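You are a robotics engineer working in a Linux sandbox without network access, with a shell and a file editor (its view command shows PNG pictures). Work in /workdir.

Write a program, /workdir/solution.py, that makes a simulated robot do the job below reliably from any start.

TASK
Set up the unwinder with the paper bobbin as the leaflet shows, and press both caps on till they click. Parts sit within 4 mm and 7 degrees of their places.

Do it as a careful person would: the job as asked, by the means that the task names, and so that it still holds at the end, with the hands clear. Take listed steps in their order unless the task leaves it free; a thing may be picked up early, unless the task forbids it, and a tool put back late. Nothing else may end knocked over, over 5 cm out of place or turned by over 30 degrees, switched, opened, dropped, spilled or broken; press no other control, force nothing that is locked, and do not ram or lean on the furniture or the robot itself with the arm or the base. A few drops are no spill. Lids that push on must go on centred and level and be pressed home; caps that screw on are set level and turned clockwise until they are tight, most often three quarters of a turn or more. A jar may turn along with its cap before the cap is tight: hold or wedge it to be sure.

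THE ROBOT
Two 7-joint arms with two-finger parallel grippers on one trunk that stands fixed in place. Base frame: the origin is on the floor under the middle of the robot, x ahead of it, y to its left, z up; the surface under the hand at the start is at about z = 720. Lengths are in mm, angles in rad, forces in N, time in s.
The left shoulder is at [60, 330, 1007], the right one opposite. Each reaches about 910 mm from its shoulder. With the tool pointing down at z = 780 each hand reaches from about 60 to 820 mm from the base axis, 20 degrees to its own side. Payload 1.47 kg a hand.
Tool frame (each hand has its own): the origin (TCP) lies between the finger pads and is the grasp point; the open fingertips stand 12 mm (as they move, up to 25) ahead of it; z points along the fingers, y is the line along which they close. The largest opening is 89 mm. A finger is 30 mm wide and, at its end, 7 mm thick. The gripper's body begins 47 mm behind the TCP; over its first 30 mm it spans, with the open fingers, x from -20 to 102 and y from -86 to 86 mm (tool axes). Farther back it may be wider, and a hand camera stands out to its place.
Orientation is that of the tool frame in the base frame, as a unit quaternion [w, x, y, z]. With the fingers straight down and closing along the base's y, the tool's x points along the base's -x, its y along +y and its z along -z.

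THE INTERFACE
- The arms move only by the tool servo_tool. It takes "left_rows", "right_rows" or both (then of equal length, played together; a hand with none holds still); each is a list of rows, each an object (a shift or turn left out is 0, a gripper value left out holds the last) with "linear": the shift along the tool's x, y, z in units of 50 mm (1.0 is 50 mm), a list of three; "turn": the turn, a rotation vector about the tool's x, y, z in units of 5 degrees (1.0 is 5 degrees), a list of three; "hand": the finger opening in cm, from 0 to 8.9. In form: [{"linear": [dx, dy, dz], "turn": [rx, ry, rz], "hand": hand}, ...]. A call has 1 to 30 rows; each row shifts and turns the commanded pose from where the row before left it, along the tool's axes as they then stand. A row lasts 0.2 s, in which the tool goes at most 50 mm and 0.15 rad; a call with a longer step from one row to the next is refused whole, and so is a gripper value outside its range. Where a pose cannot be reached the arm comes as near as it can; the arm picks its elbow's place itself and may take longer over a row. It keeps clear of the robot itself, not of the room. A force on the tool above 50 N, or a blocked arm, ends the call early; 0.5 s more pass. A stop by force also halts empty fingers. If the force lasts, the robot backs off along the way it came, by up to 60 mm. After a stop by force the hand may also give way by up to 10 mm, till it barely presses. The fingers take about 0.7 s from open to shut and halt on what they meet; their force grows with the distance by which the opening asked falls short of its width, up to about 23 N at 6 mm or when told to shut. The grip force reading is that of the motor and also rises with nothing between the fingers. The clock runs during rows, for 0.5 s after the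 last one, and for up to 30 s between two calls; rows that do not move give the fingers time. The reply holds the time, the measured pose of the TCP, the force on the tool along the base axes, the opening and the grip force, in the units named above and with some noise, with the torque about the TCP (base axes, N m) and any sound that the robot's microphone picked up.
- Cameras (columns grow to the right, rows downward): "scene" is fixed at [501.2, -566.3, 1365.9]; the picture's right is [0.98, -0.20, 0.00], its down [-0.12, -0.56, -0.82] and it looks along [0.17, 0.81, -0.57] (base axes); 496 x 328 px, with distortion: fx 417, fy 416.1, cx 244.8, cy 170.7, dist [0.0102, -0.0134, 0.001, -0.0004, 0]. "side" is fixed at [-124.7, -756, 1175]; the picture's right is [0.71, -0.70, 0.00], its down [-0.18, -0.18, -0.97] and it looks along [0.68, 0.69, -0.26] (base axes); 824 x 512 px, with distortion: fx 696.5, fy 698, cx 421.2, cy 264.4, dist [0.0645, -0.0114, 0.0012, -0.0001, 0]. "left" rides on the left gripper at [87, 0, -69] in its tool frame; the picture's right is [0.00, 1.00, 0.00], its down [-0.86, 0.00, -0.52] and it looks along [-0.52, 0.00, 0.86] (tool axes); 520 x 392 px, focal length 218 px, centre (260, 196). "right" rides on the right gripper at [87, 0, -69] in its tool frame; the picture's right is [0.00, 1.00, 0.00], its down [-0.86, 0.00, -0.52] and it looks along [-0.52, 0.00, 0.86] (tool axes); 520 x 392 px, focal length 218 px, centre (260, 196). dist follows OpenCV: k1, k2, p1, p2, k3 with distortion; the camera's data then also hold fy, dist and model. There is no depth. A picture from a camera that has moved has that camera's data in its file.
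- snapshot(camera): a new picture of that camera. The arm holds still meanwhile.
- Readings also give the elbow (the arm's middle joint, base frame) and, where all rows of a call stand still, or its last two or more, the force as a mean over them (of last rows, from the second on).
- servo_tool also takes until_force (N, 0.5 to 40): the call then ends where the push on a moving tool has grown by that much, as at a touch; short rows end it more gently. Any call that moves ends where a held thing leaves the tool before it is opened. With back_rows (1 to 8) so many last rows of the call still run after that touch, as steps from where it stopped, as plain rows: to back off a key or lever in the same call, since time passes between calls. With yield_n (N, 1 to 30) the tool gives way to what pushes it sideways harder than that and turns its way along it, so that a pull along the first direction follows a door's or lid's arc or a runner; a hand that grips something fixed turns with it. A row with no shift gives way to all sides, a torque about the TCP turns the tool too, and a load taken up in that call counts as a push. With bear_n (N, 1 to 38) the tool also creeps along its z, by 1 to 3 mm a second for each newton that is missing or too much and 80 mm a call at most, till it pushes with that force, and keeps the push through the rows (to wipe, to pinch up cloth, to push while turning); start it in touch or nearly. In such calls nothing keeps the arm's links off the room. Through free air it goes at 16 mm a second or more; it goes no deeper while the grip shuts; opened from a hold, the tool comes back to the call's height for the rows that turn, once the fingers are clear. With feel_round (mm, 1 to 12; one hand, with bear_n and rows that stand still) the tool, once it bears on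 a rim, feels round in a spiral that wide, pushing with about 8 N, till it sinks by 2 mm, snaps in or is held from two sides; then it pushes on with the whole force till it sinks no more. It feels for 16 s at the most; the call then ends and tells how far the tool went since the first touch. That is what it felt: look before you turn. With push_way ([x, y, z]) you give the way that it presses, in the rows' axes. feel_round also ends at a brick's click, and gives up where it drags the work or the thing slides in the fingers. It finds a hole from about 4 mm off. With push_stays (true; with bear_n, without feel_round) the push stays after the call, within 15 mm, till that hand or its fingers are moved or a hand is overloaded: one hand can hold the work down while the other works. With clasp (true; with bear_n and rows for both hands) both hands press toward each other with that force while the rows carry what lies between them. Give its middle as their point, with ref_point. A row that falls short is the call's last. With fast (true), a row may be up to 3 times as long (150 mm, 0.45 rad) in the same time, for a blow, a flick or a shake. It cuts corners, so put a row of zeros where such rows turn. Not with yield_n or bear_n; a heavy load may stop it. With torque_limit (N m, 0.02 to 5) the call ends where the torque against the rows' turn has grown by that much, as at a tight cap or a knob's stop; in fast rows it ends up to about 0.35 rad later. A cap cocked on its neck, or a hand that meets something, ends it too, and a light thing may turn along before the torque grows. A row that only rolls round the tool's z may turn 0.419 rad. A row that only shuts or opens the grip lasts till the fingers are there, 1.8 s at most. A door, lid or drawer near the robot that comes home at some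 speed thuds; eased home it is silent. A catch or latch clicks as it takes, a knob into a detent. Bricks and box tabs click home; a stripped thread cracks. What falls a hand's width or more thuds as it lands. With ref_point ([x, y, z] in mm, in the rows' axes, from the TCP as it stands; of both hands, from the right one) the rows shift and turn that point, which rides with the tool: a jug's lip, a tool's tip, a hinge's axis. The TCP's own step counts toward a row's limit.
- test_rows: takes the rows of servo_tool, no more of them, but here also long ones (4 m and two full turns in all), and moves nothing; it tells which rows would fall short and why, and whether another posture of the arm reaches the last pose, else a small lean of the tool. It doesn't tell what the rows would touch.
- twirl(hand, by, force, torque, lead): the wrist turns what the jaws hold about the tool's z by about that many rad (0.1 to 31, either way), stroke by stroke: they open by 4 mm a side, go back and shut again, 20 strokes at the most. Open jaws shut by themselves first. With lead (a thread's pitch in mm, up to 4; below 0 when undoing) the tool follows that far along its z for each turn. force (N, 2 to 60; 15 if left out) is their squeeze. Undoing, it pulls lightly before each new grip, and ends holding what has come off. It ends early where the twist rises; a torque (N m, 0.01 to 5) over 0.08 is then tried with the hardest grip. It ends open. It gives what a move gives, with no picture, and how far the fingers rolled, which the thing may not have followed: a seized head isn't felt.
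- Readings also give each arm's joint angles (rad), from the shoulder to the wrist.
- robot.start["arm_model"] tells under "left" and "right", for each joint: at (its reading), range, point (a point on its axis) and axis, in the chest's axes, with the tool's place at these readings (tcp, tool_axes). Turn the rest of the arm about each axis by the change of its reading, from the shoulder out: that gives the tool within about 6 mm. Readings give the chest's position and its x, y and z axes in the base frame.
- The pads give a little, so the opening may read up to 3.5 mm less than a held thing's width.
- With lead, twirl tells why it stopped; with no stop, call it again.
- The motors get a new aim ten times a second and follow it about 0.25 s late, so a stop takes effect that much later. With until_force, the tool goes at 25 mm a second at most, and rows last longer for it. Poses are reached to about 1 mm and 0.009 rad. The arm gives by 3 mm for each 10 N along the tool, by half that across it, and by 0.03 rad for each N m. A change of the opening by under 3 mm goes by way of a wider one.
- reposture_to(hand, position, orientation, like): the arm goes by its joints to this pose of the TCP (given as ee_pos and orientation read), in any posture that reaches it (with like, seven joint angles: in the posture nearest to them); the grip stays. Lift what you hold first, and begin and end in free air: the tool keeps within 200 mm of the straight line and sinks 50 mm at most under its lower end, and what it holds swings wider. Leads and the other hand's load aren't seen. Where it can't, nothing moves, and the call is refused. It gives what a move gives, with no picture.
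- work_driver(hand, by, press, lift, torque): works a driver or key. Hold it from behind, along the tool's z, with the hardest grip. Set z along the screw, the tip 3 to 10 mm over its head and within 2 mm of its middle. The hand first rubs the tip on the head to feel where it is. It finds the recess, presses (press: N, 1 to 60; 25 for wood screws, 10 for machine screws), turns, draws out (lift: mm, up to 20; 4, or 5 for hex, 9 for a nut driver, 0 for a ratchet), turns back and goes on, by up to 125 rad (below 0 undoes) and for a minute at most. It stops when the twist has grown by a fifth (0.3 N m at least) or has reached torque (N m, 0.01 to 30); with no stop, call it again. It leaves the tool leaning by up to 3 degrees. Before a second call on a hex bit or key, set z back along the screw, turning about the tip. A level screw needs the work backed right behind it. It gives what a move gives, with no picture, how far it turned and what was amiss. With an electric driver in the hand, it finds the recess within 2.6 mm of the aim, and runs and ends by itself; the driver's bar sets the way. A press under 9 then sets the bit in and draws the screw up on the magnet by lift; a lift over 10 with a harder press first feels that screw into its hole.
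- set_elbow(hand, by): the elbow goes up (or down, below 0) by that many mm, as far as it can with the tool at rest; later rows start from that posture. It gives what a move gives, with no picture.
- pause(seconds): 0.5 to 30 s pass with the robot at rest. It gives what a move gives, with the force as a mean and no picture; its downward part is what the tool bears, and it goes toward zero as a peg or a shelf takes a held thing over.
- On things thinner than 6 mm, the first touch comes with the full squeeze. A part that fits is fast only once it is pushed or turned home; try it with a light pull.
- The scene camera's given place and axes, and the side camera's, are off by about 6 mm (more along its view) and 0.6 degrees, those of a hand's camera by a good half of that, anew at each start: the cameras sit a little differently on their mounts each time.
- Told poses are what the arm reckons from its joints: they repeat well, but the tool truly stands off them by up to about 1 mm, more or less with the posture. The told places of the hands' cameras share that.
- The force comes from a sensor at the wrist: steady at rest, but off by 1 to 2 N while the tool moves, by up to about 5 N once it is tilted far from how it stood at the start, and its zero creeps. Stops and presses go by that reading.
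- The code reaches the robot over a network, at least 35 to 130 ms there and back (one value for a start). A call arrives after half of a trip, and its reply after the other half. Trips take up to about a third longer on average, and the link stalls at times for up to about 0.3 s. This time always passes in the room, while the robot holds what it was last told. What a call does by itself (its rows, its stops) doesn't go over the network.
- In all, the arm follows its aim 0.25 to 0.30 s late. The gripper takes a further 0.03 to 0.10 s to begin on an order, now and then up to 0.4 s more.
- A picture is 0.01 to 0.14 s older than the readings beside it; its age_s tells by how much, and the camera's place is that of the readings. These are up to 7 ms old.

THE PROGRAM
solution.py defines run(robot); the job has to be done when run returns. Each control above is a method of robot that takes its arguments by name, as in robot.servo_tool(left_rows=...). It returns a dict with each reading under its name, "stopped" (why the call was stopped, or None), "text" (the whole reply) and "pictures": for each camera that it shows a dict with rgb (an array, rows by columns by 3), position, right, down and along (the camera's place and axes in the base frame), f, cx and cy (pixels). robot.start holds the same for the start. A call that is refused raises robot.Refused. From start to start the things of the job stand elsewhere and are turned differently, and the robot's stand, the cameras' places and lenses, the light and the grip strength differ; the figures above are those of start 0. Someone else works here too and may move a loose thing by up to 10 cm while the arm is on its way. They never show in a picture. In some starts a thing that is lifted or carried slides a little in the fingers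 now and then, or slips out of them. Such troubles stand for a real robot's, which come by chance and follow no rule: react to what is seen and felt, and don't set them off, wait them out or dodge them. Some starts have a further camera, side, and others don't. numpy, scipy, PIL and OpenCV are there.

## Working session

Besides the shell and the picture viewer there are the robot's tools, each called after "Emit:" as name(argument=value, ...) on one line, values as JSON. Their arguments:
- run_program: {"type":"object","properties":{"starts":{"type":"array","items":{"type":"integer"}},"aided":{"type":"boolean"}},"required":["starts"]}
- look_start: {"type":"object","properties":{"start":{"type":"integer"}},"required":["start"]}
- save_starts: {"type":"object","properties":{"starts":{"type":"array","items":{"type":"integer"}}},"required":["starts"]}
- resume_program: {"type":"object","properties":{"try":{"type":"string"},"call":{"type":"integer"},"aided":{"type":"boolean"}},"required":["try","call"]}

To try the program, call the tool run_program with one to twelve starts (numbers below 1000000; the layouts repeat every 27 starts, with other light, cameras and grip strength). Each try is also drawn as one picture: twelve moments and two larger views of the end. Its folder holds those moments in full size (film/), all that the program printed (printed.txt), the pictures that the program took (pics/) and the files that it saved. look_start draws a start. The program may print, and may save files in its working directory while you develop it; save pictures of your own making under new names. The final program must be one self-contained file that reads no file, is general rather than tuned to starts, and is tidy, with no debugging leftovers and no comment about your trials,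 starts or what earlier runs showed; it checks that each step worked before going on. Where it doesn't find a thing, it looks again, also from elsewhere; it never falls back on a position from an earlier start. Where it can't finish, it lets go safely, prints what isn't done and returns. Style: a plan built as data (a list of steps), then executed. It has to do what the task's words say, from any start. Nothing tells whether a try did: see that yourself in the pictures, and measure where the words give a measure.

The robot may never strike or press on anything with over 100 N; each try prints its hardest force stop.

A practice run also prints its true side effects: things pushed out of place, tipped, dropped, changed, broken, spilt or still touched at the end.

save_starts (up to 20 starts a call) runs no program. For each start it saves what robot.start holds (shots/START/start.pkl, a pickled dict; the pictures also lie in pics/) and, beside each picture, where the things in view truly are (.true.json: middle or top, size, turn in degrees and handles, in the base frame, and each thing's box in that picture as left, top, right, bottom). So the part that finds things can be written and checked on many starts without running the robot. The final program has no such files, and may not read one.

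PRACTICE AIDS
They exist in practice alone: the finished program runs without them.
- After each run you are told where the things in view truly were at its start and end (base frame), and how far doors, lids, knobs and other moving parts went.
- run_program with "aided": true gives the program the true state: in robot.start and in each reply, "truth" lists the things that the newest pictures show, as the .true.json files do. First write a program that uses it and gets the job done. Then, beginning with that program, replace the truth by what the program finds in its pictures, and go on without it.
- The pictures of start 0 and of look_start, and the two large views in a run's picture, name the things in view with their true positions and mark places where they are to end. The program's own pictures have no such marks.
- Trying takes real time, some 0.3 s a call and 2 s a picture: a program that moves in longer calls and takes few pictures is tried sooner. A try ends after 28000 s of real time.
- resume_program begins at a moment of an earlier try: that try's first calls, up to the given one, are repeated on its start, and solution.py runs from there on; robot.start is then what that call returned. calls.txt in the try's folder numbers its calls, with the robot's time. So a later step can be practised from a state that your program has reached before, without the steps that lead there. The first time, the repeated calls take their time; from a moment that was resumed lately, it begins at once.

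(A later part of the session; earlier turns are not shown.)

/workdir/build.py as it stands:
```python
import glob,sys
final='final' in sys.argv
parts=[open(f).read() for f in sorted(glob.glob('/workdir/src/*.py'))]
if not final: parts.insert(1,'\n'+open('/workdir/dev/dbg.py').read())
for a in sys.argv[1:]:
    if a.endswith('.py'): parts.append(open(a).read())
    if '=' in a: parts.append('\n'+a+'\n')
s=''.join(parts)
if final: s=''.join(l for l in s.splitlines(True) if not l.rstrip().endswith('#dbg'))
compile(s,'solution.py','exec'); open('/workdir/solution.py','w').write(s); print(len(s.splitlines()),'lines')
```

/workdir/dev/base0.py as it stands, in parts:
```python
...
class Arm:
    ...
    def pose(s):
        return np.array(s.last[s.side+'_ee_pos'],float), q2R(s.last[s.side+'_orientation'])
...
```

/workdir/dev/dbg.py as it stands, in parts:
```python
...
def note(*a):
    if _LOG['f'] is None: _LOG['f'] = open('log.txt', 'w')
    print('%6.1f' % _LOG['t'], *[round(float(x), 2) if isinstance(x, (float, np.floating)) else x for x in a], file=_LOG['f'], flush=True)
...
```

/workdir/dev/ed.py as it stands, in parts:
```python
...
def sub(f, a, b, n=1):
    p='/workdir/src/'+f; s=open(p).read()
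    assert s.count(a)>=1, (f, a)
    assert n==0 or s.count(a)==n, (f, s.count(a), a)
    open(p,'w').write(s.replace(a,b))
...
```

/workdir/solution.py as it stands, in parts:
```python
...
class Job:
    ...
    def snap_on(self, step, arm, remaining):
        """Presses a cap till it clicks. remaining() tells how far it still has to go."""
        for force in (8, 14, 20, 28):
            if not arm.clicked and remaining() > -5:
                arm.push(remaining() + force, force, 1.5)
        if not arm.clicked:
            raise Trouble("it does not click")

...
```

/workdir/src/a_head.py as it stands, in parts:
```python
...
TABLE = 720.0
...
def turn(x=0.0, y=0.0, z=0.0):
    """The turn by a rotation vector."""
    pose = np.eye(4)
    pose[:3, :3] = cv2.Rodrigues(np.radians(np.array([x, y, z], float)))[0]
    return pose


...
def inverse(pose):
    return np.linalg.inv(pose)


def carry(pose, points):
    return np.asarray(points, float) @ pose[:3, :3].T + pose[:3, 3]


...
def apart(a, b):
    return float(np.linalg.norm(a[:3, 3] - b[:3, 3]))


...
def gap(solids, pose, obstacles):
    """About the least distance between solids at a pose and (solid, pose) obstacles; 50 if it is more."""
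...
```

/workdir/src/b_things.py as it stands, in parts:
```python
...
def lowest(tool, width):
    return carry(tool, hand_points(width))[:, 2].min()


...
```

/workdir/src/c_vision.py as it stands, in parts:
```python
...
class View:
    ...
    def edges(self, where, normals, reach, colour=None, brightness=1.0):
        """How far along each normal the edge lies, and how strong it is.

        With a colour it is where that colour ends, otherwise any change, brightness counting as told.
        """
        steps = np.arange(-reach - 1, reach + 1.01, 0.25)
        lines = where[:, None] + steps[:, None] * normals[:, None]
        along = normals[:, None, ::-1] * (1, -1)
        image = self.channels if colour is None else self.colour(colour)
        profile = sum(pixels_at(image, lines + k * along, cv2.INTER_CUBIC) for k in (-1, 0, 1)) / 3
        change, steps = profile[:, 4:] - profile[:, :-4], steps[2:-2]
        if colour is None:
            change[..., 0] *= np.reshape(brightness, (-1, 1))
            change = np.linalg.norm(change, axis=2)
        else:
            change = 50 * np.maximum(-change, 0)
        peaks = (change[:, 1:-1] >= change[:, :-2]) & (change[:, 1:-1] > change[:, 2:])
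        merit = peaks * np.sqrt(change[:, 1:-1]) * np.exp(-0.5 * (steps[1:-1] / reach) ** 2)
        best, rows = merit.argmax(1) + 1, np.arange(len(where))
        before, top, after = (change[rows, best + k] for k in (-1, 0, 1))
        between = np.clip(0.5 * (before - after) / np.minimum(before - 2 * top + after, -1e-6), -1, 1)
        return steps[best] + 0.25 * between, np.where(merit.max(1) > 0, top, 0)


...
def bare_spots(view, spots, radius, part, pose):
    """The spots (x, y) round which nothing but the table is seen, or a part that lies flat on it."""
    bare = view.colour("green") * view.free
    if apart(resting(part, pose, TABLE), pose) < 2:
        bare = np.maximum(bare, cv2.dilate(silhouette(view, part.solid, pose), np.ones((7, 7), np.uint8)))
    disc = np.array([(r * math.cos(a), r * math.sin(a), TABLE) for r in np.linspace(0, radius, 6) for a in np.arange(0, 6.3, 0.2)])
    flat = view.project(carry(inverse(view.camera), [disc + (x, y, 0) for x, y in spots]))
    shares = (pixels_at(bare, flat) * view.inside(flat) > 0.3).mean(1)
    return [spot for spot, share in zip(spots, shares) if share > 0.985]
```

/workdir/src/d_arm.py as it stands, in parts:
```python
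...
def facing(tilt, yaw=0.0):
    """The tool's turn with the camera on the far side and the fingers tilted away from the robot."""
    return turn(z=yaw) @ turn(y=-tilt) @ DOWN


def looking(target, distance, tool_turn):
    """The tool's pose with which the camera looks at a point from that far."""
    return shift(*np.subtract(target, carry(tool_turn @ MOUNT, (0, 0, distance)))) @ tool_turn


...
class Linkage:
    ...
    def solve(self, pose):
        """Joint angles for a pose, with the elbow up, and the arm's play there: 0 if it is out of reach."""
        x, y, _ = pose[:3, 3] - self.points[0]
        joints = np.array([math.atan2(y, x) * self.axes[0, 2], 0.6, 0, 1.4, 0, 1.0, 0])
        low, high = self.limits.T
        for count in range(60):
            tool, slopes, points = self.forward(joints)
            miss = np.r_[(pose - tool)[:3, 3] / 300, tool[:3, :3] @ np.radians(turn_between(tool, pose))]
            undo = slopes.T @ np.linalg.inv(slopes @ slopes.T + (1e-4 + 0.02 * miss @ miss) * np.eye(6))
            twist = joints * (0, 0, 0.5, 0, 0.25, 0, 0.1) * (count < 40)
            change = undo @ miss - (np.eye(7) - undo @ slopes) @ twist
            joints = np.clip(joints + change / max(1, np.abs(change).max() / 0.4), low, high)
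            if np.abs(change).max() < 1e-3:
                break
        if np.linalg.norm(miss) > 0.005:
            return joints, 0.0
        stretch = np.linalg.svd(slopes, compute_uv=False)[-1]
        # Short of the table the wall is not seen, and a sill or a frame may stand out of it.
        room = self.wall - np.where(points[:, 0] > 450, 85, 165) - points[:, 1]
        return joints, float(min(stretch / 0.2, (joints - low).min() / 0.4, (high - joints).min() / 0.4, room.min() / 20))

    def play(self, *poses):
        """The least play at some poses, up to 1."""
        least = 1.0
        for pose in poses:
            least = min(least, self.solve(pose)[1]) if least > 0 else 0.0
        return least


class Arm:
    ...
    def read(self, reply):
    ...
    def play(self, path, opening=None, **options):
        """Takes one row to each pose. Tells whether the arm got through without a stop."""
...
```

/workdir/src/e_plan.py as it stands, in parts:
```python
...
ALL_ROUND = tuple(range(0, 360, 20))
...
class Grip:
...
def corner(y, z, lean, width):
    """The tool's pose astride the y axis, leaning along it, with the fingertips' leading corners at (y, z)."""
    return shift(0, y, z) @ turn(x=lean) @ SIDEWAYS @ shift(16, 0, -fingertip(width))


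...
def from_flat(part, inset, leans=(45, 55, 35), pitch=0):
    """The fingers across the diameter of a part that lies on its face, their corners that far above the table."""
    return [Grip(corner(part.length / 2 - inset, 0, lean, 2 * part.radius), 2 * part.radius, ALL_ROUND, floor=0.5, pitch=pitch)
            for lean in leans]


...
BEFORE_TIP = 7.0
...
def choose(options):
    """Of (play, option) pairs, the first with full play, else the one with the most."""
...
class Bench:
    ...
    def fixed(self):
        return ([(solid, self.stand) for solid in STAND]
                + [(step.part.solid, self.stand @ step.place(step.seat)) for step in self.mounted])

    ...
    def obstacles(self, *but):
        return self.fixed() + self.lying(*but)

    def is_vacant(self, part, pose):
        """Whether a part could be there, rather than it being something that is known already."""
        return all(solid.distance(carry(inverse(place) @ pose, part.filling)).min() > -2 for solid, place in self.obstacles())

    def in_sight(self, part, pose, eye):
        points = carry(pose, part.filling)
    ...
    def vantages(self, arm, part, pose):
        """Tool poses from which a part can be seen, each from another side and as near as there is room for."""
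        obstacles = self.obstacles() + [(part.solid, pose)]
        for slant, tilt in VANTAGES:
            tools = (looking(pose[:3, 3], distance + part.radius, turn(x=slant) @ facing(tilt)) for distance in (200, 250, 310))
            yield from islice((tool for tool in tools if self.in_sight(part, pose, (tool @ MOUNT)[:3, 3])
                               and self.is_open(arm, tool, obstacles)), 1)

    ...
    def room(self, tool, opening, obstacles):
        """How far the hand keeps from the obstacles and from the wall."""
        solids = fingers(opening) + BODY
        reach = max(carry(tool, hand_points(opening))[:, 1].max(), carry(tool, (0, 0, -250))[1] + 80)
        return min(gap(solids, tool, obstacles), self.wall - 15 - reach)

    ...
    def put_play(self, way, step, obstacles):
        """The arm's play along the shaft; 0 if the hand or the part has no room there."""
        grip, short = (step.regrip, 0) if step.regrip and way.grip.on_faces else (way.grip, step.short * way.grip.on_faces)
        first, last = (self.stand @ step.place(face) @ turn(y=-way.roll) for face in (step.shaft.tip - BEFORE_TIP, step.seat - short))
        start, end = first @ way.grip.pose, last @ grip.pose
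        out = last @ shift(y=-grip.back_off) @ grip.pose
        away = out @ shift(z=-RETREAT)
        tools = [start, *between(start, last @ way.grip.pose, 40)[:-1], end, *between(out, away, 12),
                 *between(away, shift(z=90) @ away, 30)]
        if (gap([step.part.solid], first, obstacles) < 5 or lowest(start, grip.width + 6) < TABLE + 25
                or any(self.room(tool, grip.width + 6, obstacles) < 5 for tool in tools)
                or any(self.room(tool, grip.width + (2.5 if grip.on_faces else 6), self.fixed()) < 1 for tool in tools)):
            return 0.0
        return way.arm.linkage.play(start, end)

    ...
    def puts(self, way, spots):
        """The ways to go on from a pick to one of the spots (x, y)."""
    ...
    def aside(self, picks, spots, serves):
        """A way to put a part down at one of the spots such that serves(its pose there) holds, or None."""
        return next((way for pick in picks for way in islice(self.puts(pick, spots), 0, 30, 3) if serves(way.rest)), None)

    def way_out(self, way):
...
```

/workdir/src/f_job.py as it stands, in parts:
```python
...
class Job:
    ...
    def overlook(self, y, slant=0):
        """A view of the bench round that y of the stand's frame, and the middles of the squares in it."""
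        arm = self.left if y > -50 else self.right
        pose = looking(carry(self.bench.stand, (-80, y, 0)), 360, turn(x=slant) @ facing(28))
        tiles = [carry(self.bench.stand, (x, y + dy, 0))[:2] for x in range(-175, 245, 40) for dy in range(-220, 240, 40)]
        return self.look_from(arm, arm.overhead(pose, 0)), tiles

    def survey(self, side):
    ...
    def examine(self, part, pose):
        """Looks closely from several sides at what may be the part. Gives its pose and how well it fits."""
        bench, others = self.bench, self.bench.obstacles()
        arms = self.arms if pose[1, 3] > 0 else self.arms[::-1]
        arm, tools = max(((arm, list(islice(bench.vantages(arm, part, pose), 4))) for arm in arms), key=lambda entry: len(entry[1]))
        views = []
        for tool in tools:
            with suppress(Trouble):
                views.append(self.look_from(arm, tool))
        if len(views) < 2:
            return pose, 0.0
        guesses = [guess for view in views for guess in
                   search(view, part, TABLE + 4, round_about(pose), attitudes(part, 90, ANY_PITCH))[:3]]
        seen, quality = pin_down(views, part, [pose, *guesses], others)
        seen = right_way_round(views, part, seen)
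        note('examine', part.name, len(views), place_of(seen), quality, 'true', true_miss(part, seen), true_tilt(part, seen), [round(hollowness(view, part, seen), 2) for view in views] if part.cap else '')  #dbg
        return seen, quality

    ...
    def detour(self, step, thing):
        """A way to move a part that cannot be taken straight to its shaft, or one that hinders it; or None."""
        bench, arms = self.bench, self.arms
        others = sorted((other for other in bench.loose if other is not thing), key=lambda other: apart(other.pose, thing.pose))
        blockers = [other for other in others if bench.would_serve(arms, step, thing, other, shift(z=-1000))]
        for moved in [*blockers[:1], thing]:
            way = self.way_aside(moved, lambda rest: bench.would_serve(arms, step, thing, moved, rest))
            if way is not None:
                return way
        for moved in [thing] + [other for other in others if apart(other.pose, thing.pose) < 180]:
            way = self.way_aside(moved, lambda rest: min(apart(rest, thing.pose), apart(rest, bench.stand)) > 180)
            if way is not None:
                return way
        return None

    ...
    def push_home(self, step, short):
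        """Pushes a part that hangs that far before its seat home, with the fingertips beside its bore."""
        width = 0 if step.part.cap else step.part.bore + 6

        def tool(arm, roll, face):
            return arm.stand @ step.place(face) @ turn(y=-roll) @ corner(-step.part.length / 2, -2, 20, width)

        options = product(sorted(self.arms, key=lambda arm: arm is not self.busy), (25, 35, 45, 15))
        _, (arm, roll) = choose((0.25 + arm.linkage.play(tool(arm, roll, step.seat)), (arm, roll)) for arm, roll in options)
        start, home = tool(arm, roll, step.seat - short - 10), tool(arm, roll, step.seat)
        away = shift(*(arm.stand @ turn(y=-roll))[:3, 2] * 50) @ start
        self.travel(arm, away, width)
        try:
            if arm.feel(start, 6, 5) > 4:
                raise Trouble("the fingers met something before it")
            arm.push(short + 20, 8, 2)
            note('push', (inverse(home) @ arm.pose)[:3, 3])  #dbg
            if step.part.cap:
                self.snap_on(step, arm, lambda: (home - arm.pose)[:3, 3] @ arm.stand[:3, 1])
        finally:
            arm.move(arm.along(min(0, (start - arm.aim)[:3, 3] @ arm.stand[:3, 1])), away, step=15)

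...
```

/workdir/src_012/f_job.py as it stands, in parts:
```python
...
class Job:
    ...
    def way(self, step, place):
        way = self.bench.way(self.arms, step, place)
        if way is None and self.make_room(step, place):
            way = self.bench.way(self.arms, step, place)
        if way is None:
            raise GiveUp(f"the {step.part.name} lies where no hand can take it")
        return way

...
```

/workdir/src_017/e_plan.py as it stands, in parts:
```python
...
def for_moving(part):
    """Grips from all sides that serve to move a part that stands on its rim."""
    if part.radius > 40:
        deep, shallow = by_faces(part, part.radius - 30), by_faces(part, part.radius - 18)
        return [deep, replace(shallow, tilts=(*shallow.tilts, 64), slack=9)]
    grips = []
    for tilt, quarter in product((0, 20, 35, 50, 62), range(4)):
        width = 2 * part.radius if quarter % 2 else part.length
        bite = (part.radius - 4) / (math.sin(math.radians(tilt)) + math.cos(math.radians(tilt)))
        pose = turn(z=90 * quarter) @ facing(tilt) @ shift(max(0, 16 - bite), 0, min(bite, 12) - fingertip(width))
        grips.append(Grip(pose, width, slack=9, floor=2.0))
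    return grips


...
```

```bash
cd /workdir && cat dev/ed.py && python3 - <<'EOF'
exec(open('/workdir/dev/ed.py').read())
import glob
def subany(a,b):
    hits=[f for f in sorted(glob.glob('/workdir/src/*.py')) if a in open(f).read()]
    assert len(hits)==1,(a,hits)
    s=open(hits[0]).read(); assert s.count(a)==1,(a,s.count(a))
    open(hits[0],'w').write(s.replace(a,b))
subany("""        between = np.clip(0.5 * (before - after)""","""        offset = np.clip(0.5 * (before - after)""")
subany("steps[best] + 0.25 * between,","steps[best] + 0.25 * offset,")
subany("""    disc = np.array([(r * math.cos(a), r * math.sin(a), TABLE) for r in np.linspace(0, radius, 6) for a in np.arange(0, 6.3, 0.2)])
""","""    disc = np.array([(r * math.cos(angle), r * math.sin(angle), TABLE)
                     for r in np.linspace(0, radius, 6) for angle in np.arange(0, 6.3, 0.2)])
""")
subany("""        return joints, float(min(stretch / 0.2, (joints - low).min() / 0.4, (high - joints).min() / 0.4, room.min() / 20))
""","""        return joints, float(min(stretch / 0.2, np.r_[joints - low, high - joints].min() / 0.4, room.min() / 20))
""")
subany("""    return [Grip(corner(part.length / 2 - inset, 0, lean, 2 * part.radius), 2 * part.radius, ALL_ROUND, floor=0.5, pitch=pitch)
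""","""    width = 2 * part.radius
    return [Grip(corner(part.length / 2 - inset, 0, lean, width), width, ALL_ROUND, floor=0.5, pitch=pitch)
""")
subany("""        return all(solid.distance(carry(inverse(place) @ pose, part.filling)).min() > -2 for solid, place in self.obstacles())
""","""        return all(solid.distance(carry(inverse(place) @ pose, part.filling)).min() > -2
                   for solid, place in self.obstacles())
""")
subany("""            tools = (looking(pose[:3, 3], distance + part.radius, turn(x=slant) @ facing(tilt)) for distance in (200, 250, 310))
""","""            tools = (looking(pose[:3, 3], distance + part.radius, turn(x=slant) @ facing(tilt))
                     for distance in (200, 250, 310))
""")
subany("""        grip, short = (step.regrip, 0) if step.regrip and way.grip.on_faces else (way.grip, step.short * way.grip.on_faces)
        first, last = (self.stand @ step.place(face) @ turn(y=-way.roll) for face in (step.shaft.tip - BEFORE_TIP, step.seat - short))
""","""        grip, short = way.grip, step.short * way.grip.on_faces
        if step.regrip and grip.on_faces:
            grip, short = step.regrip, 0
        first, last = (self.stand @ step.place(face) @ turn(y=-way.roll)
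                       for face in (step.shaft.tip - BEFORE_TIP, step.seat - short))
""")
subany("""        if (gap([step.part.solid], first, obstacles) < 5 or lowest(start, grip.width + 6) < TABLE + 25
""","""        least_opening = grip.width + (2.5 if grip.on_faces else 6)
        if (gap([step.part.solid], first, obstacles) < 5 or lowest(start, grip.width + 6) < TABLE + 25
""")
subany("self.room(tool, grip.width + (2.5 if grip.on_faces else 6), self.fixed())","self.room(tool, least_opening, self.fixed())")
subany("""        return next((way for pick in picks for way in islice(self.puts(pick, spots), 0, 30, 3) if serves(way.rest)), None)
""","""        ways = (way for pick in picks for way in islice(self.puts(pick, spots), 0, 30, 3))
        return next((way for way in ways if serves(way.rest)), None)
""")
subany("""        tiles = [carry(self.bench.stand, (x, y + dy, 0))[:2] for x in range(-175, 245, 40) for dy in range(-220, 240, 40)]
""","""        tiles = [carry(self.bench.stand, (x, y + dy, 0))[:2]
                 for x in range(-175, 245, 40) for dy in range(-220, 240, 40)]
""")
subany("""        arm, tools = max(((arm, list(islice(bench.vantages(arm, part, pose), 4))) for arm in arms), key=lambda entry: len(entry[1]))
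""","""        arm, tools = max(((arm, list(islice(bench.vantages(arm, part, pose), 4))) for arm in arms),
                         key=lambda entry: len(entry[1]))
""")
subany("""        others = sorted((other for other in bench.loose if other is not thing), key=lambda other: apart(other.pose, thing.pose))
""","""        others = sorted((other for other in bench.loose if other is not thing),
                        key=lambda other: apart(other.pose, thing.pose))
""")
subany("""        _, (arm, roll) = choose((0.25 + arm.linkage.play(tool(arm, roll, step.seat)), (arm, roll)) for arm, roll in options)
""","""        _, (arm, roll) = choose((0.25 + arm.linkage.play(tool(arm, roll, step.seat)), (arm, roll))
                                for arm, roll in options)
""")
EOF
grep -n "snap_on" -A9 src/f_job.py | sed -n 1,60p; grep -n "#dbg" src/*.py; cat dev/dbg.py
```

```text
import re
def sub(f, a, b, n=1):
    p='/workdir/src/'+f; s=open(p).read()
    assert s.count(a)>=1, (f, a)
    assert n==0 or s.count(a)==n, (f, s.count(a), a)
    open(p,'w').write(s.replace(a,b))
def redef(f, name, text):
    """replace a whole def/class (at any indent) by text"""
    p='/workdir/src/'+f; L=open(p).read().split('\n')
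    idx=[i for i,l in enumerate(L) if re.match(r'\s*(def|class) %s\b'%name,l)]
    assert len(idx)==1,(name,idx)
    i=idx[0]; ind=len(L[i])-len(L[i].lstrip()); j=i+1
    while j<len(L) and (not L[j].strip() or len(L[j])-len(L[j].lstrip())>ind): j+=1
    while not L[j-1].strip(): j-=1
    new=text.strip('\n').split('\n') if text.strip() else []
    if not new:
        while j<len(L) and not L[j].strip(): j+=1
    open(p,'w').write('\n'.join(L[:i]+new+L[j:]))

A,B,C,D,E,F='a_head.py','b_things.py','c_vision.py','d_arm.py','e_plan.py','f_job.py'
359:            self.snap_on(step, arm, lambda: step.seat - self.face(step, arm))
360-        else:
361-            self.slide(step, arm, step.short * way.grip.on_faces)
362-        if step.regrip and way.grip.on_faces:
363-            self.regrip(step, way)
364-            self.slide(step, arm, 0)
365-
366:    def snap_on(self, step, arm, remaining):
367-        """Presses a cap till it clicks. remaining() tells how far it still has to go."""
368-        for force in (8, 14, 20, 28):
369-            if not arm.clicked and remaining() > -5:
370-                arm.push(remaining() + force, force, 1.5)
371-                note('snap', step.part.name, force, remaining(), arm.force, arm.clicked)  #dbg
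372-        if not arm.clicked:
373-            raise Trouble("it does not click")
374-
375-    def take_back(self, step, way):
--
406:                self.snap_on(step, arm, lambda: (home - arm.pose)[:3, 3] @ arm.stand[:3, 1])
407-        finally:
408-            arm.move(arm.along(min(0, (start - arm.aim)[:3, 3] @ arm.stand[:3, 1])), away, step=15)
409-
410-    def shortfall(self, step):
411-        """How far before its seat a part is seen on its shaft; None if it is not seen there."""
412-        arm = self.busy
413-        seated = arm.stand @ step.place(step.seat)
414-        for slant, tips in ((None, [0]), (20, [0, -14, 14]), (-10, [0, -14, 14])):
415-            starts = [(0, -y, 0, tip, 0, 0) for y in np.arange(0, step.seat - step.shaft.tip, 3) for tip in tips]
src/d_arm.py:117:        self.joints = np.array(reply[f"{self.side}_joint angles"])  #dbg
src/d_arm.py:121:        log_reply(self, reply)  #dbg
src/d_arm.py:156:        if apart(self.pose, goal) > 2.5: note('not arrived', self.pose[:3, 3] - goal[:3, 3], turn_between(self.pose, goal))  #dbg
src/d_arm.py:180:            note('refused')  #dbg
src/d_arm.py:220:        log_view(self, picture)  #dbg
src/f_job.py:70:        note('stand', arm.side, place, (inverse(MOUNT) @ mount)[:3, 3], share)  #dbg
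src/f_job.py:91:            note('  cand', part.name, *[(place_of(pose)[:4], round(quality, 2)) for pose, quality in found[:2]])  #dbg
src/f_job.py:107:            note('  cand', part.name, *[(place_of(pose), round(quality, 2)) for pose, quality in found[:3]])  #dbg
src/f_job.py:142:        note('examine', part.name, len(views), place_of(seen), quality, 'true', true_miss(part, seen), true_tilt(part, seen), [round(hollowness(view, part, seen), 2) for view in views] if part.cap else '')  #dbg
src/f_job.py:164:        note('hover', part.name, arm.side, bearing(way.tool), way.roll, place_of(seen), (seen - pose)[:3, 3], turn_between(pose, aligned(seen, pose)), quality, 'true', true_miss(part, aligned(seen, pose)), way.grip.skew)  #dbg
src/f_job.py:165:        if part.cap: note('hollow', [round(hollowness(view, part, aligned(seen, pose)), 3) for view in views])  #dbg
src/f_job.py:207:            note('spots', y, len(spots), len(picks))  #dbg
src/f_job.py:236:        note('gripped', arm.width, way.grip.width, (inverse(way.tool) @ arm.pose)[:3, 3])  #dbg
src/f_job.py:257:        note('in hand', (inverse(expected) @ seen)[:3, 3], turn_between(expected, seen), quality, 'true', true_miss(part, expected))  #dbg
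src/f_job.py:267:        note('route', corners[0][2, 3] - arm.aim[2, 3], corners[-1][2, 3] - goal[2, 3])  #dbg
src/f_job.py:268:        maybe_drop(self, way, corners, goal)  #dbg
src/f_job.py:280:        note('down', (way.arm.pose - tool)[:3, 3], way.arm.force)  #dbg
src/f_job.py:323:                note('enter', ledge, np.array(offset), force, self.face(step, arm) - ledge, arm.force)  #dbg
src/f_job.py:336:            note('slide', step.part.name, force, self.face(step, arm) - goal, arm.force)  #dbg
src/f_job.py:371:                note('snap', step.part.name, force, remaining(), arm.force, arm.clicked)  #dbg
src/f_job.py:404:            note('push', (inverse(home) @ arm.pose)[:3, 3])  #dbg
src/f_job.py:419:            note('seated', step.part.name, (inverse(seated) @ seen)[:3, 3], turn_between(seated, seen), quality)  #dbg
src/f_job.py:454:        note('TROUBLE', trouble)  #dbg
src/f_job.py:498:        note('GIVE UP', trouble)  #dbg
import pickle, time
np.set_printoptions(precision=1, suppress=True, linewidth=200)
_LOG = {'n': 0, 'f': None, 't': 0, 'truth': None}
def note(*a):
    if _LOG['f'] is None: _LOG['f'] = open('log.txt', 'w')
    print('%6.1f' % _LOG['t'], *[round(float(x), 2) if isinstance(x, (float, np.floating)) else x for x in a], file=_LOG['f'], flush=True)
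def log_reply(arm, reply):
    _LOG['t'] = reply['time_s']
    extra = [l for l in reply['text'].split('\n') if not l.startswith(('left', 'right', 'chest', 'time_s', 'stops so far', 'stopped', 'truth'))]
    note('   .', arm.side[0], arm.pose[:3, 3], 'F', arm.force, 'w', arm.width, 'j', arm.joints, ('FELT ' + reply['stopped'][-42:] if 'as was asked' in reply['stopped'] else reply['stopped']) if reply['stopped'] else '', ' | '.join(extra)[:200])
def log_view(arm, reply):
    _LOG['n'] += 1
    p = reply['pictures'][arm.side]
    _LOG['truth'] = reply.get('truth')
    pickle.dump({'pic': {k: p[k] for k in ('rgb', 'f', 'cx', 'cy')}, 'tool': arm.pose, 'width': arm.width, 'mount': arm.mount, 'stand': arm.stand,
                 'side': arm.side, 'truth': reply.get('truth'), 'tc': arm.table_colour}, open('v%03d.pkl' % _LOG['n'], 'wb'))
    note('   view', _LOG['n'])
def true_place(part, near):
    t = _LOG['truth'] or []
    t = t['things'] if isinstance(t, dict) else t
    c = [np.array(x['centre']) for x in t if x['name'] == part.name]
    return min(c, key=lambda p: np.linalg.norm(p - near)) if c else np.full(3, np.nan)
def true_miss(part, pose):
    return carry(inverse(pose), true_place(part, pose[:3, 3]))
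def true_tilt(part, pose):
    t = _LOG['truth'] or []
    t = t['things'] if isinstance(t, dict) else t
    c = [x for x in t if x['name'] == part.name]
    return min(c, key=lambda x: np.linalg.norm(np.array(x['centre']) - pose[:3, 3]))['tilt'] if c else None
ROLL = 0
DROP = {}   # step index -> chance of a forced drop (practice only)
def maybe_drop(job, way, corners, goal):
    import random
    arm = way.arm
    rng = _LOG.setdefault('rng', random.Random(int(abs(arm.robot.start['left_ee_pos'][0] * 1000)) + len(DROP)))
    k = len(job.bench.mounted)
    if way.spot is not None or k in _LOG.setdefault('dropped', []): return
    _LOG['dropped'].append(k)
    if rng.random() >= DROP.get(k, 0): return
    path = arm.line([*corners, goal], 25)[:27]
    n = rng.randrange(len(path))
    part = way.thing.part
    if rng.random() < 0.5:
        arm.move(*corners, shift(z=min(15, corners[-1][2, 3] - goal[2, 3])) @ goal, step=25)
        path = [shift(rng.uniform(-12, 12), rng.uniform(-6, 0), 0) @ arm.aim] * 3; n = 0
    elif part.radius < 30 and rng.random() < ROLL:
        for _ in range(30):
            x, y, yaw = rng.uniform(-90, 90), rng.uniform(-170, -140), rng.uniform(-80, 80)
            at = arm.stand @ standing(x, y, part.radius + 16, yaw) @ turn(y=-way.roll * way.grip.on_faces)
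            way_ = at[:3, 0] * (1, 1, 0); way_ = way_ / np.linalg.norm(way_) * np.sign(way_[1])
            tool = at @ inverse(job.held); end = shift(*way_ * 36) @ tool
            obs = job.bench.obstacles()
            if abs(yaw) > 40 and handy(tool) and arm.linkage.play(tool, end) > 0.4 and lowest(tool, 50) > TABLE + 8 and min(job.bench.room(p, way.grip.width + 10, obs) for p in (tool, end)) > 8:
                arm.move(*job.bench.route(arm, part, job.held, arm.aim, tool), tool, step=25)
                path = arm.line([end], 12); n = 0
                break
    poses = [arm.aim] + path[:n + 3]
    rows = [{"linear": ((inverse(a) @ b)[:3, 3] / 50).tolist(), "turn": (turn_between(a, b) / 5).tolist()} for a, b in zip(poses, poses[1:])]
    rows[n]['hand'] = (way.grip.width + 10) / 10
    note('DROP', way.thing.part.name, n, len(path))
    arm.read(arm.robot.servo_tool(**{f"{arm.side}_rows": rows})); arm.aim = arm.pose
    raise Lost('dropped on purpose')
```

```bash
cd /workdir && python3 - <<'EOF'
exec(open('/workdir/dev/ed.py').read())
sub(F,"self.snap_on(step, arm, ","self.snap_on(arm, ",2)
sub(F,"def snap_on(self, step, arm, remaining)","def snap_on(self, arm, remaining)")
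sub(F,"note('snap', step.part.name, force","note('snap', force")
EOF
python3 build.py final && python3 dev/lint.py && python3 -c "import solution" && rm -rf src_030 && cp -r src src_030 && cp solution.py dev/final_030.txt
```

```text
1801 lines
```

Emit:
run_program(starts=[236,237,238,239,240,241,242,243,244,245,246,247])

```text
start 236: the program ran to its end; ended at 479 s after 270 calls; force stops 0; side effects: none; picture: runs/030_start236/film.png
truly, at the start (base frame, mm): brake disc middle [615.0, 432.0, 752.0], turned -178.0 degrees; side flange middle [709.0, 470.0, 787.0], turned -178.0 degrees; wooden hub middle [616.0, 38.0, 746.0], turned -140.0 degrees; paper bobbin middle [735.0, -14.0, 777.0], turned -140.0 degrees; side flange middle [711.0, 400.0, 787.0], turned -178.0 degrees; guide roller middle [560.0, 430.0, 740.0], turned -178.0 degrees; axle cap middle [637.0, -57.0, 742.0], turned 60.0 degrees; pin cap middle [577.0, -33.0, 738.0], turned -69.0 degrees; bobbin cradle middle [673.0, -22.0, 730.0], turned -111.0 degrees; flange rack middle [660.0, 433.0, 739.0], turned -88.0 degrees
truly, at the end (base frame, mm): brake disc middle [705.0, 201.0, 824.0], turned 0.0 degrees; side flange middle [705.0, 138.0, 825.0], turned 0.0 degrees; wooden hub middle [705.0, 165.0, 824.0], turned 0.0 degrees; paper bobbin middle [705.0, 166.0, 823.0], turned 0.0 degrees; side flange middle [705.0, 192.0, 825.0], turned 0.0 degrees; guide roller middle [613.0, 165.0, 782.0], turned 0.0 degrees; axle cap middle [705.0, 122.0, 825.0], turned 0.0 degrees; pin cap middle [613.0, 125.0, 782.0], turned 0.0 degrees; orange packet middle [655.0, -400.0, 728.0], turned -6.0 degrees; flange rack middle [660.0, 433.0, 739.0], turned -88.0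 degrees

start 237: the program ran to its end; ended at 457 s after 263 calls; force stops 0; side effects: none; picture: runs/030_start237/film.png
truly, at the start (base frame, mm): brake disc middle [609.0, 328.0, 752.0], turned 178.0 degrees; side flange middle [705.0, 360.0, 787.0], turned 178.0 degrees; wooden hub middle [687.0, -113.0, 746.0], turned -141.0 degrees; paper bobbin middle [805.0, -167.0, 777.0], turned -141.0 degrees; side flange middle [703.0, 290.0, 787.0], turned 178.0 degrees; guide roller middle [554.0, 330.0, 740.0], turned 178.0 degrees; axle cap middle [707.0, -208.0, 742.0], turned 59.0 degrees; pin cap middle [647.0, -183.0, 738.0], turned -69.0 degrees; brown mailer left front ear middle [566.0, -747.0, 721.0], turned to -0.0 degrees (shut 90.0, open 0.0); flange rack middle [654.0, 327.0, 739.0], turned -92.0 degrees; orange packet middle [655.0, -550.0, 728.0], turned -6.0 degrees
truly, at the end (base frame, mm): brake disc middle [705.0, 51.0, 824.0], turned 0.0 degrees; side flange middle [705.0, -12.0, 825.0], turned 179.0 degrees; wooden hub middle [705.0, 15.0, 825.0], turned 0.0 degrees; paper bobbin middle [705.0, 16.0, 823.0], turned 180.0 degrees; side flange middle [705.0, 42.0, 825.0], turned 0.0 degrees; guide roller middle [613.0, 15.0, 782.0], turned 0.0 degrees; axle cap middle [705.0, -28.0, 825.0], turned 0.0 degrees; pin cap middle [613.0, -25.0, 782.0], turned 0.0 degrees; flange rack middle [654.0, 327.0, 739.0], turned -92.0 degrees
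truly, parts that move: brown mailer left front ear turns from 90 (shut) to 0 (open) degrees: -0 at the start, -0 to -0 on the way, -0 at the end; brown mailer left inner wall turns from 90 (shut) to 0 (open) degrees: 0 at the start, 0 to 0 on the way, 0 at the end

start 238: the program ran to its end; ended at 450 s after 262 calls; force stops 0; side effects: none; picture: runs/030_start238/film.png
truly, at the start (base frame, mm): brake disc middle [650.0, 365.0, 752.0], turned 177.0 degrees; side flange middle [747.0, 396.0, 787.0], turned 177.0 degrees; wooden hub middle [664.0, 6.0, 746.0], turned -116.0 degrees; paper bobbin middle [794.0, 6.0, 777.0], turned -116.0 degrees; side flange middle [743.0, 326.0, 787.0], turned 177.0 degrees; guide roller middle [595.0, 368.0, 740.0], turned 177.0 degrees; axle cap middle [722.0, -73.0, 742.0], turned 84.0 degrees; pin cap middle [657.0, -75.0, 738.0], turned -45.0 degrees; brown mailer left front ear middle [566.0, -597.0, 721.0], turned to -0.0 degrees (shut 90.0, open 0.0); brown mailer front wall middle [565.0, -700.0, 721.0], turned to 0.0 degrees (shut 90.0, open 0.0); brown mailer left inner wall middle [645.0, -528.0, 721.0], turned to 0.0 degrees (shut 90.0, open 0.0); brown mailer left wall top middle [645.0, -558.0, 721.0], turned to 0.0 degrees (shut 90.0, open 0.0); brown mailer left outer wall middle [645.0, -589.0, 721.0], turned to -0.0 degrees (shut 90.0, open 0.0); orange packet middle [655.0, -400.0, 728.0], turned -6.0 degrees; flange rack middle [695.0, 363.0, 739.0], turned -93.0 degrees
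truly, at the end (base frame, mm): brake disc middle [705.0, 201.0, 824.0], turned 0.0 degrees; side flange middle [705.0, 138.0, 825.0], turned 180.0 degrees; wooden hub middle [705.0, 165.0, 824.0], turned 0.0 degrees; paper bobbin middle [705.0, 166.0, 823.0], turned 0.0 degrees; side flange middle [705.0, 192.0, 825.0], turned 0.0 degrees; guide roller middle [613.0, 165.0, 782.0], turned 0.0 degrees; axle cap middle [705.0, 122.0, 825.0], turned 0.0 degrees; pin cap middle [613.0, 125.0, 782.0], turned 0.0 degrees; orange packet middle [655.0, -400.0, 728.0], turned -6.0 degrees
truly, parts that move: brown mailer left front ear turns from 90 (shut) to 0 (open) degrees: -0 at the start, -0 to -0 on the way, -0 at the end; brown mailer front wall turns from 90 (shut) to 0 (open) degrees: 0 at the start, 0 to 0 on the way, 0 at the end; brown mailer left inner wall turns from 90 (shut) to 0 (open) degrees: 0 at the start, 0 to 0 on the way, 0 at the end; brown mailer left wall top turns from 90 (shut) to 0 (open) degrees: 0 at the start, 0 to 0 on the way, 0 at the end; brown mailer left outer wall turns from 90 (shut) to 0 (open) degrees: -0 at the start, -0 to -0 on the way, -0 at the end

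start 239: the program ran to its end; ended at 595 s after 345 calls; force stops 0; side effects: none; picture: runs/030_start239/film.png
truly, at the start (base frame, mm): brake disc middle [661.0, 404.0, 752.0], turned -154.0 degrees; side flange middle [731.0, 477.0, 787.0], turned -154.0 degrees; wooden hub middle [586.0, -46.0, 746.0], turned -132.0 degrees; paper bobbin middle [711.0, -82.0, 777.0], turned -132.0 degrees; side flange middle [761.0, 414.0, 787.0], turned -154.0 degrees; guide roller middle [611.0, 380.0, 740.0], turned -154.0 degrees; axle cap middle [620.0, -138.0, 742.0], turned 67.0 degrees; pin cap middle [557.0, -121.0, 738.0], turned -61.0 degrees; flange rack middle [701.0, 424.0, 739.0], turned -64.0 degrees
truly, at the end (base frame, mm): brake disc middle [705.0, 201.0, 825.0], turned 0.0 degrees; side flange middle [705.0, 138.0, 825.0], turned 180.0 degrees; wooden hub middle [705.0, 165.0, 825.0], turned 0.0 degrees; paper bobbin middle [705.0, 166.0, 823.0], turned -180.0 degrees; side flange middle [705.0, 192.0, 825.0], turned 0.0 degrees; guide roller middle [613.0, 165.0, 782.0], turned 0.0 degrees; axle cap middle [705.0, 122.0, 825.0], turned 0.0 degrees; pin cap middle [613.0, 125.0, 782.0], turned 0.0 degrees; orange packet middle [655.0, -400.0, 728.0], turned -6.0 degrees
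truly, parts that move: brown mailer left inner wall turns from 90 (shut) to 0 (open) degrees: 0 at the start, 0 to 0 on the way, 0 at the end
paper bobbin: it slipped out of the fingers

start 240: the program ran to its end; ended at 552 s after 306 calls; force stops 0; side effects: none; picture: runs/030_start240/film.png
truly, at the start (base frame, mm): brake disc middle [628.0, 253.0, 752.0], turned -167.0 degrees; side flange middle [713.0, 309.0, 787.0], turned -167.0 degrees; wooden hub middle [602.0, -136.0, 746.0], turned -100.0 degrees; paper bobbin middle [727.0, -100.0, 777.0], turned -100.0 degrees; side flange middle [729.0, 240.0, 787.0], turned -167.0 degrees; guide roller middle [575.0, 241.0, 740.0], turned -167.0 degrees; axle cap middle [680.0, -196.0, 742.0], turned 100.0 degrees; pin cap middle [618.0, -216.0, 738.0], turned -29.0 degrees
truly, at the end (base frame, mm): brake disc middle [705.0, 52.0, 824.0], turned 0.0 degrees; side flange middle [705.0, -12.0, 825.0], turned 0.0 degrees; wooden hub middle [705.0, 16.0, 824.0], turned 0.0 degrees; paper bobbin middle [705.0, 16.0, 823.0], turned -180.0 degrees; side flange middle [705.0, 43.0, 825.0], turned 0.0 degrees; guide roller middle [613.0, 15.0, 782.0], turned 0.0 degrees; axle cap middle [705.0, -28.0, 825.0], turned 0.0 degrees; pin cap middle [613.0, -25.0, 782.0], turned 0.0 degrees; flange rack middle [672.0, 263.0, 739.0], turned -77.0 degrees

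start 241: the program ran to its end; ended at 452 s after 264 calls; force stops 0; side effects: none; picture: runs/030_start241/film.png
truly, at the start (base frame, mm): brake disc middle [694.0, 485.0, 752.0], turned 149.0 degrees; side flange middle [794.0, 466.0, 787.0], turned 149.0 degrees; wooden hub middle [695.0, 49.0, 746.0], turned -137.0 degrees; paper bobbin middle [817.0, 3.0, 777.0], turned -137.0 degrees; side flange middle [758.0, 406.0, 787.0], turned 149.0 degrees; guide roller middle [647.0, 513.0, 740.0], turned 149.0 degrees; axle cap middle [722.0, -45.0, 742.0], turned 63.0 degrees; pin cap middle [660.0, -24.0, 738.0], turned -66.0 degrees; bobbin cradle middle [755.0, -8.0, 730.0], turned -108.0 degrees
truly, at the end (base frame, mm): brake disc middle [705.0, 201.0, 825.0], turned 0.0 degrees; side flange middle [705.0, 138.0, 825.0], turned 0.0 degrees; wooden hub middle [705.0, 165.0, 824.0], turned 0.0 degrees; paper bobbin middle [705.0, 166.0, 823.0], turned 180.0 degrees; side flange middle [705.0, 192.0, 825.0], turned 0.0 degrees; guide roller middle [613.0, 165.0, 782.0], turned 0.0 degrees; axle cap middle [705.0, 122.0, 825.0], turned 0.0 degrees; pin cap middle [613.0, 125.0, 782.0], turned 0.0 degrees; orange packet middle [655.0, -400.0, 728.0], turned -6.0 degrees

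start 242: the program ran to its end; ended at 565 s after 308 calls; force stops 0; side effects: none; picture: runs/030_start242/film.png
truly, at the start (base frame, mm): brake disc middle [708.0, 318.0, 752.0], turned -176.0 degrees; side flange middle [800.0, 359.0, 787.0], turned -176.0 degrees; wooden hub middle [558.0, -74.0, 746.0], turned -117.0 degrees; paper bobbin middle [688.0, -76.0, 777.0], turned -117.0 degrees; side flange middle [805.0, 289.0, 787.0], turned -176.0 degrees; guide roller middle [653.0, 315.0, 740.0], turned -176.0 degrees; axle cap middle [615.0, -154.0, 742.0], turned 82.0 degrees; pin cap middle [550.0, -154.0, 738.0], turned -46.0 degrees; bobbin cradle middle [634.0, -107.0, 730.0], turned -89.0 degrees
truly, at the end (base frame, mm): brake disc middle [705.0, 101.0, 825.0], turned 180.0 degrees; side flange middle [705.0, 38.0, 825.0], turned 0.0 degrees; wooden hub middle [705.0, 65.0, 825.0], turned 0.0 degrees; paper bobbin middle [705.0, 66.0, 823.0], turned 180.0 degrees; side flange middle [705.0, 92.0, 824.0], turned 180.0 degrees; guide roller middle [613.0, 65.0, 782.0], turned 0.0 degrees; axle cap middle [705.0, 22.0, 825.0], turned 0.0 degrees; pin cap middle [613.0, 25.0, 782.0], turned 0.0 degrees

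start 243: the program ran to its end; ended at 591 s after 317 calls; force stops 0; side effects: none; picture: runs/030_start243/film.png
truly, at the start (base frame, mm): brake disc middle [686.0, 424.0, 752.0], turned 151.0 degrees; side flange middle [786.0, 409.0, 787.0], turned 151.0 degrees; wooden hub middle [584.0, -6.0, 746.0], turned -107.0 degrees; paper bobbin middle [712.0, 15.0, 777.0], turned -107.0 degrees; side flange middle [752.0, 347.0, 787.0], turned 151.0 degrees; guide roller middle [638.0, 451.0, 740.0], turned 151.0 degrees; axle cap middle [654.0, -75.0, 742.0], turned 93.0 degrees; pin cap middle [590.0, -87.0, 738.0], turned -36.0 degrees; bobbin cradle middle [665.0, -26.0, 730.0], turned -78.0 degrees
truly, at the end (base frame, mm): brake disc middle [705.0, 151.0, 825.0], turned -180.0 degrees; side flange middle [705.0, 88.0, 825.0], turned -180.0 degrees; wooden hub middle [705.0, 115.0, 824.0], turned 0.0 degrees; paper bobbin middle [705.0, 116.0, 823.0], turned 0.0 degrees; side flange middle [705.0, 142.0, 825.0], turned 0.0 degrees; guide roller middle [613.0, 115.0, 782.0], turned 0.0 degrees; axle cap middle [705.0, 72.0, 825.0], turned 0.0 degrees; pin cap middle [613.0, 75.0, 782.0], turned 0.0 degrees; orange packet middle [655.0, -450.0, 728.0], turned -6.0 degrees

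start 244: the program ran to its end; ended at 572 s after 323 calls; force stops 0; side effects: none; picture: runs/030_start244/film.png
truly, at the start (base frame, mm): brake disc middle [709.0, 361.0, 752.0], turned -172.0 degrees; side flange middle [798.0, 409.0, 787.0], turned -172.0 degrees; wooden hub middle [637.0, -138.0, 746.0], turned -111.0 degrees; paper bobbin middle [767.0, -128.0, 777.0], turned -111.0 degrees; side flange middle [808.0, 340.0, 787.0], turned -172.0 degrees; guide roller middle [654.0, 354.0, 740.0], turned -172.0 degrees; axle cap middle [702.0, -212.0, 742.0], turned 88.0 degrees; pin cap middle [637.0, -219.0, 738.0], turned -40.0 degrees
truly, at the end (base frame, mm): brake disc middle [705.0, 151.0, 825.0], turned -4.0 degrees; side flange middle [705.0, 88.0, 825.0], turned -180.0 degrees; wooden hub middle [705.0, 115.0, 824.0], turned 0.0 degrees; paper bobbin middle [705.0, 116.0, 823.0], turned 0.0 degrees; side flange middle [705.0, 142.0, 825.0], turned 0.0 degrees; guide roller middle [613.0, 115.0, 782.0], turned 0.0 degrees; axle cap middle [705.0, 72.0, 825.0], turned 0.0 degrees; pin cap middle [613.0, 75.0, 782.0], turned 0.0 degrees; orange packet middle [655.0, -450.0, 728.0], turned -6.0 degrees
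truly, parts that move: brown mailer left inner wall turns from 90 (shut) to 0 (open) degrees: 0 at the start, 0 to 0 on the way, 0 at the end; brown mailer left lid wing turns from 90 (shut) to 0 (open) degrees: 0 at the start, 0 to 0 on the way, 0 at the end; brown mailer left wall top turns from 90 (shut) to 0 (open) degrees: 0 at the start, 0 to 0 on the way, 0 at the end; brown mailer left outer wall turns from 90 (shut) to 0 (open) degrees: -0 at the start, -0 to -0 on the way, -0 at the end; brown mailer left front ear turns from 90 (shut) to 0 (open) degrees: -0 at the start, -0 to -0 on the way, -0 at the end; brown mailer left back ear turns from 90 (shut) to 0 (open) degrees: 0 at the start, 0 to 0 on the way, 0 at the end
pin cap: it is not between the fingers

start 245: the program ran to its end; ended at 638 s after 369 calls; force stops 0; side effects: none; picture: runs/030_start245/film.png
truly, at the start (base frame, mm): brake disc middle [693.0, 383.0, 752.0], turned 152.0 degrees; side flange middle [793.0, 369.0, 787.0], turned 152.0 degrees; wooden hub middle [661.0, -64.0, 746.0], turned -113.0 degrees; paper bobbin middle [791.0, -57.0, 777.0], turned -113.0 degrees; side flange middle [760.0, 307.0, 787.0], turned 152.0 degrees; guide roller middle [644.0, 408.0, 740.0], turned 152.0 degrees; axle cap middle [724.0, -139.0, 742.0], turned 87.0 degrees; pin cap middle [659.0, -144.0, 738.0], turned -42.0 degrees
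truly, at the end (base frame, mm): brake disc middle [705.0, 101.0, 824.0], turned 0.0 degrees; side flange middle [705.0, 38.0, 824.0], turned 180.0 degrees; wooden hub middle [705.0, 65.0, 825.0], turned 0.0 degrees; paper bobbin middle [705.0, 66.0, 823.0], turned 0.0 degrees; side flange middle [705.0, 92.0, 825.0], turned 0.0 degrees; guide roller middle [613.0, 65.0, 782.0], turned 0.0 degrees; axle cap middle [705.0, 22.0, 825.0], turned 0.0 degrees; pin cap middle [613.0, 25.0, 782.0], turned 180.0 degrees
side flange: it slipped out of the fingers
pin cap: it is not between the fingers

start 246: the program ran to its end; ended at 469 s after 262 calls; force stops 0; side effects: none; picture: runs/030_start246/film.png
truly, at the start (base frame, mm): brake disc middle [665.0, 323.0, 752.0], turned 173.0 degrees; side flange middle [764.0, 347.0, 787.0], turned 173.0 degrees; wooden hub middle [687.0, -228.0, 746.0], turned -112.0 degrees; paper bobbin middle [816.0, -219.0, 777.0], turned -112.0 degrees; side flange middle [755.0, 277.0, 787.0], turned 173.0 degrees; guide roller middle [610.0, 329.0, 740.0], turned 173.0 degrees; axle cap middle [750.0, -302.0, 742.0], turned 87.0 degrees; pin cap middle [685.0, -308.0, 738.0], turned -41.0 degrees; flange rack middle [710.0, 318.0, 739.0], turned -97.0 degrees
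truly, at the end (base frame, mm): brake disc middle [705.0, 51.0, 824.0], turned 0.0 degrees; side flange middle [705.0, -12.0, 825.0], turned 180.0 degrees; wooden hub middle [705.0, 15.0, 824.0], turned 0.0 degrees; paper bobbin middle [705.0, 16.0, 823.0], turned 0.0 degrees; side flange middle [705.0, 42.0, 825.0], turned 180.0 degrees; guide roller middle [613.0, 15.0, 782.0], turned 0.0 degrees; axle cap middle [705.0, -28.0, 825.0], turned 0.0 degrees; pin cap middle [613.0, -25.0, 782.0], turned 0.0 degrees
truly, parts that move: brown mailer left inner wall turns from 90 (shut) to 0 (open) degrees: 0 at the start, 0 to 0 on the way, 0 at the end; brown mailer left wall top turns from 90 (shut) to 0 (open) degrees: 0 at the start, 0 to 0 on the way, 0 at the end; brown mailer left back ear turns from 90 (shut) to 0 (open) degrees: 0 at the start, 0 to 0 on the way, 0 at the end; brown mailer left outer wall turns from 90 (shut) to 0 (open) degrees: -0 at the start, -0 to -0 on the way, -0 at the end; brown mailer left lid wing turns from 90 (shut) to 0 (open) degrees: 0 at the start, 0 to 0 on the way, 0 at the end; brown mailer left front ear turns from 90 (shut) to 0 (open) degrees: -0 at the start, -0 to -0 on the way, -0 at the end

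start 247: the program ran to its end; ended at 460 s after 261 calls; force stops 0; side effects: none; picture: runs/030_start247/film.png
truly, at the start (base frame, mm): brake disc middle [632.0, 397.0, 752.0], turned -180.0 degrees; side flange middle [727.0, 433.0, 787.0], turned -180.0 degrees; wooden hub middle [685.0, 38.0, 746.0], turned -107.0 degrees; paper bobbin middle [813.0, 60.0, 777.0], turned -107.0 degrees; side flange middle [728.0, 363.0, 787.0], turned -180.0 degrees; guide roller middle [577.0, 397.0, 740.0], turned -180.0 degrees; axle cap middle [755.0, -30.0, 742.0], turned 93.0 degrees; pin cap middle [692.0, -42.0, 738.0], turned -35.0 degrees; flange rack middle [677.0, 397.0, 739.0], turned -90.0 degrees
truly, at the end (base frame, mm): brake disc middle [705.0, 201.0, 824.0], turned 0.0 degrees; side flange middle [705.0, 138.0, 825.0], turned -180.0 degrees; wooden hub middle [705.0, 165.0, 824.0], turned 0.0 degrees; paper bobbin middle [705.0, 166.0, 823.0], turned 180.0 degrees; side flange middle [705.0, 192.0, 825.0], turned 0.0 degrees; guide roller middle [613.0, 165.0, 782.0], turned 0.0 degrees; axle cap middle [705.0, 122.0, 825.0], turned 0.0 degrees; pin cap middle [613.0, 125.0, 782.0], turned 0.0 degrees; orange packet middle [655.0, -400.0, 728.0], turned -6.0 degrees; flange rack middle [677.0, 397.0, 739.0], turned -90.0 degrees
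```

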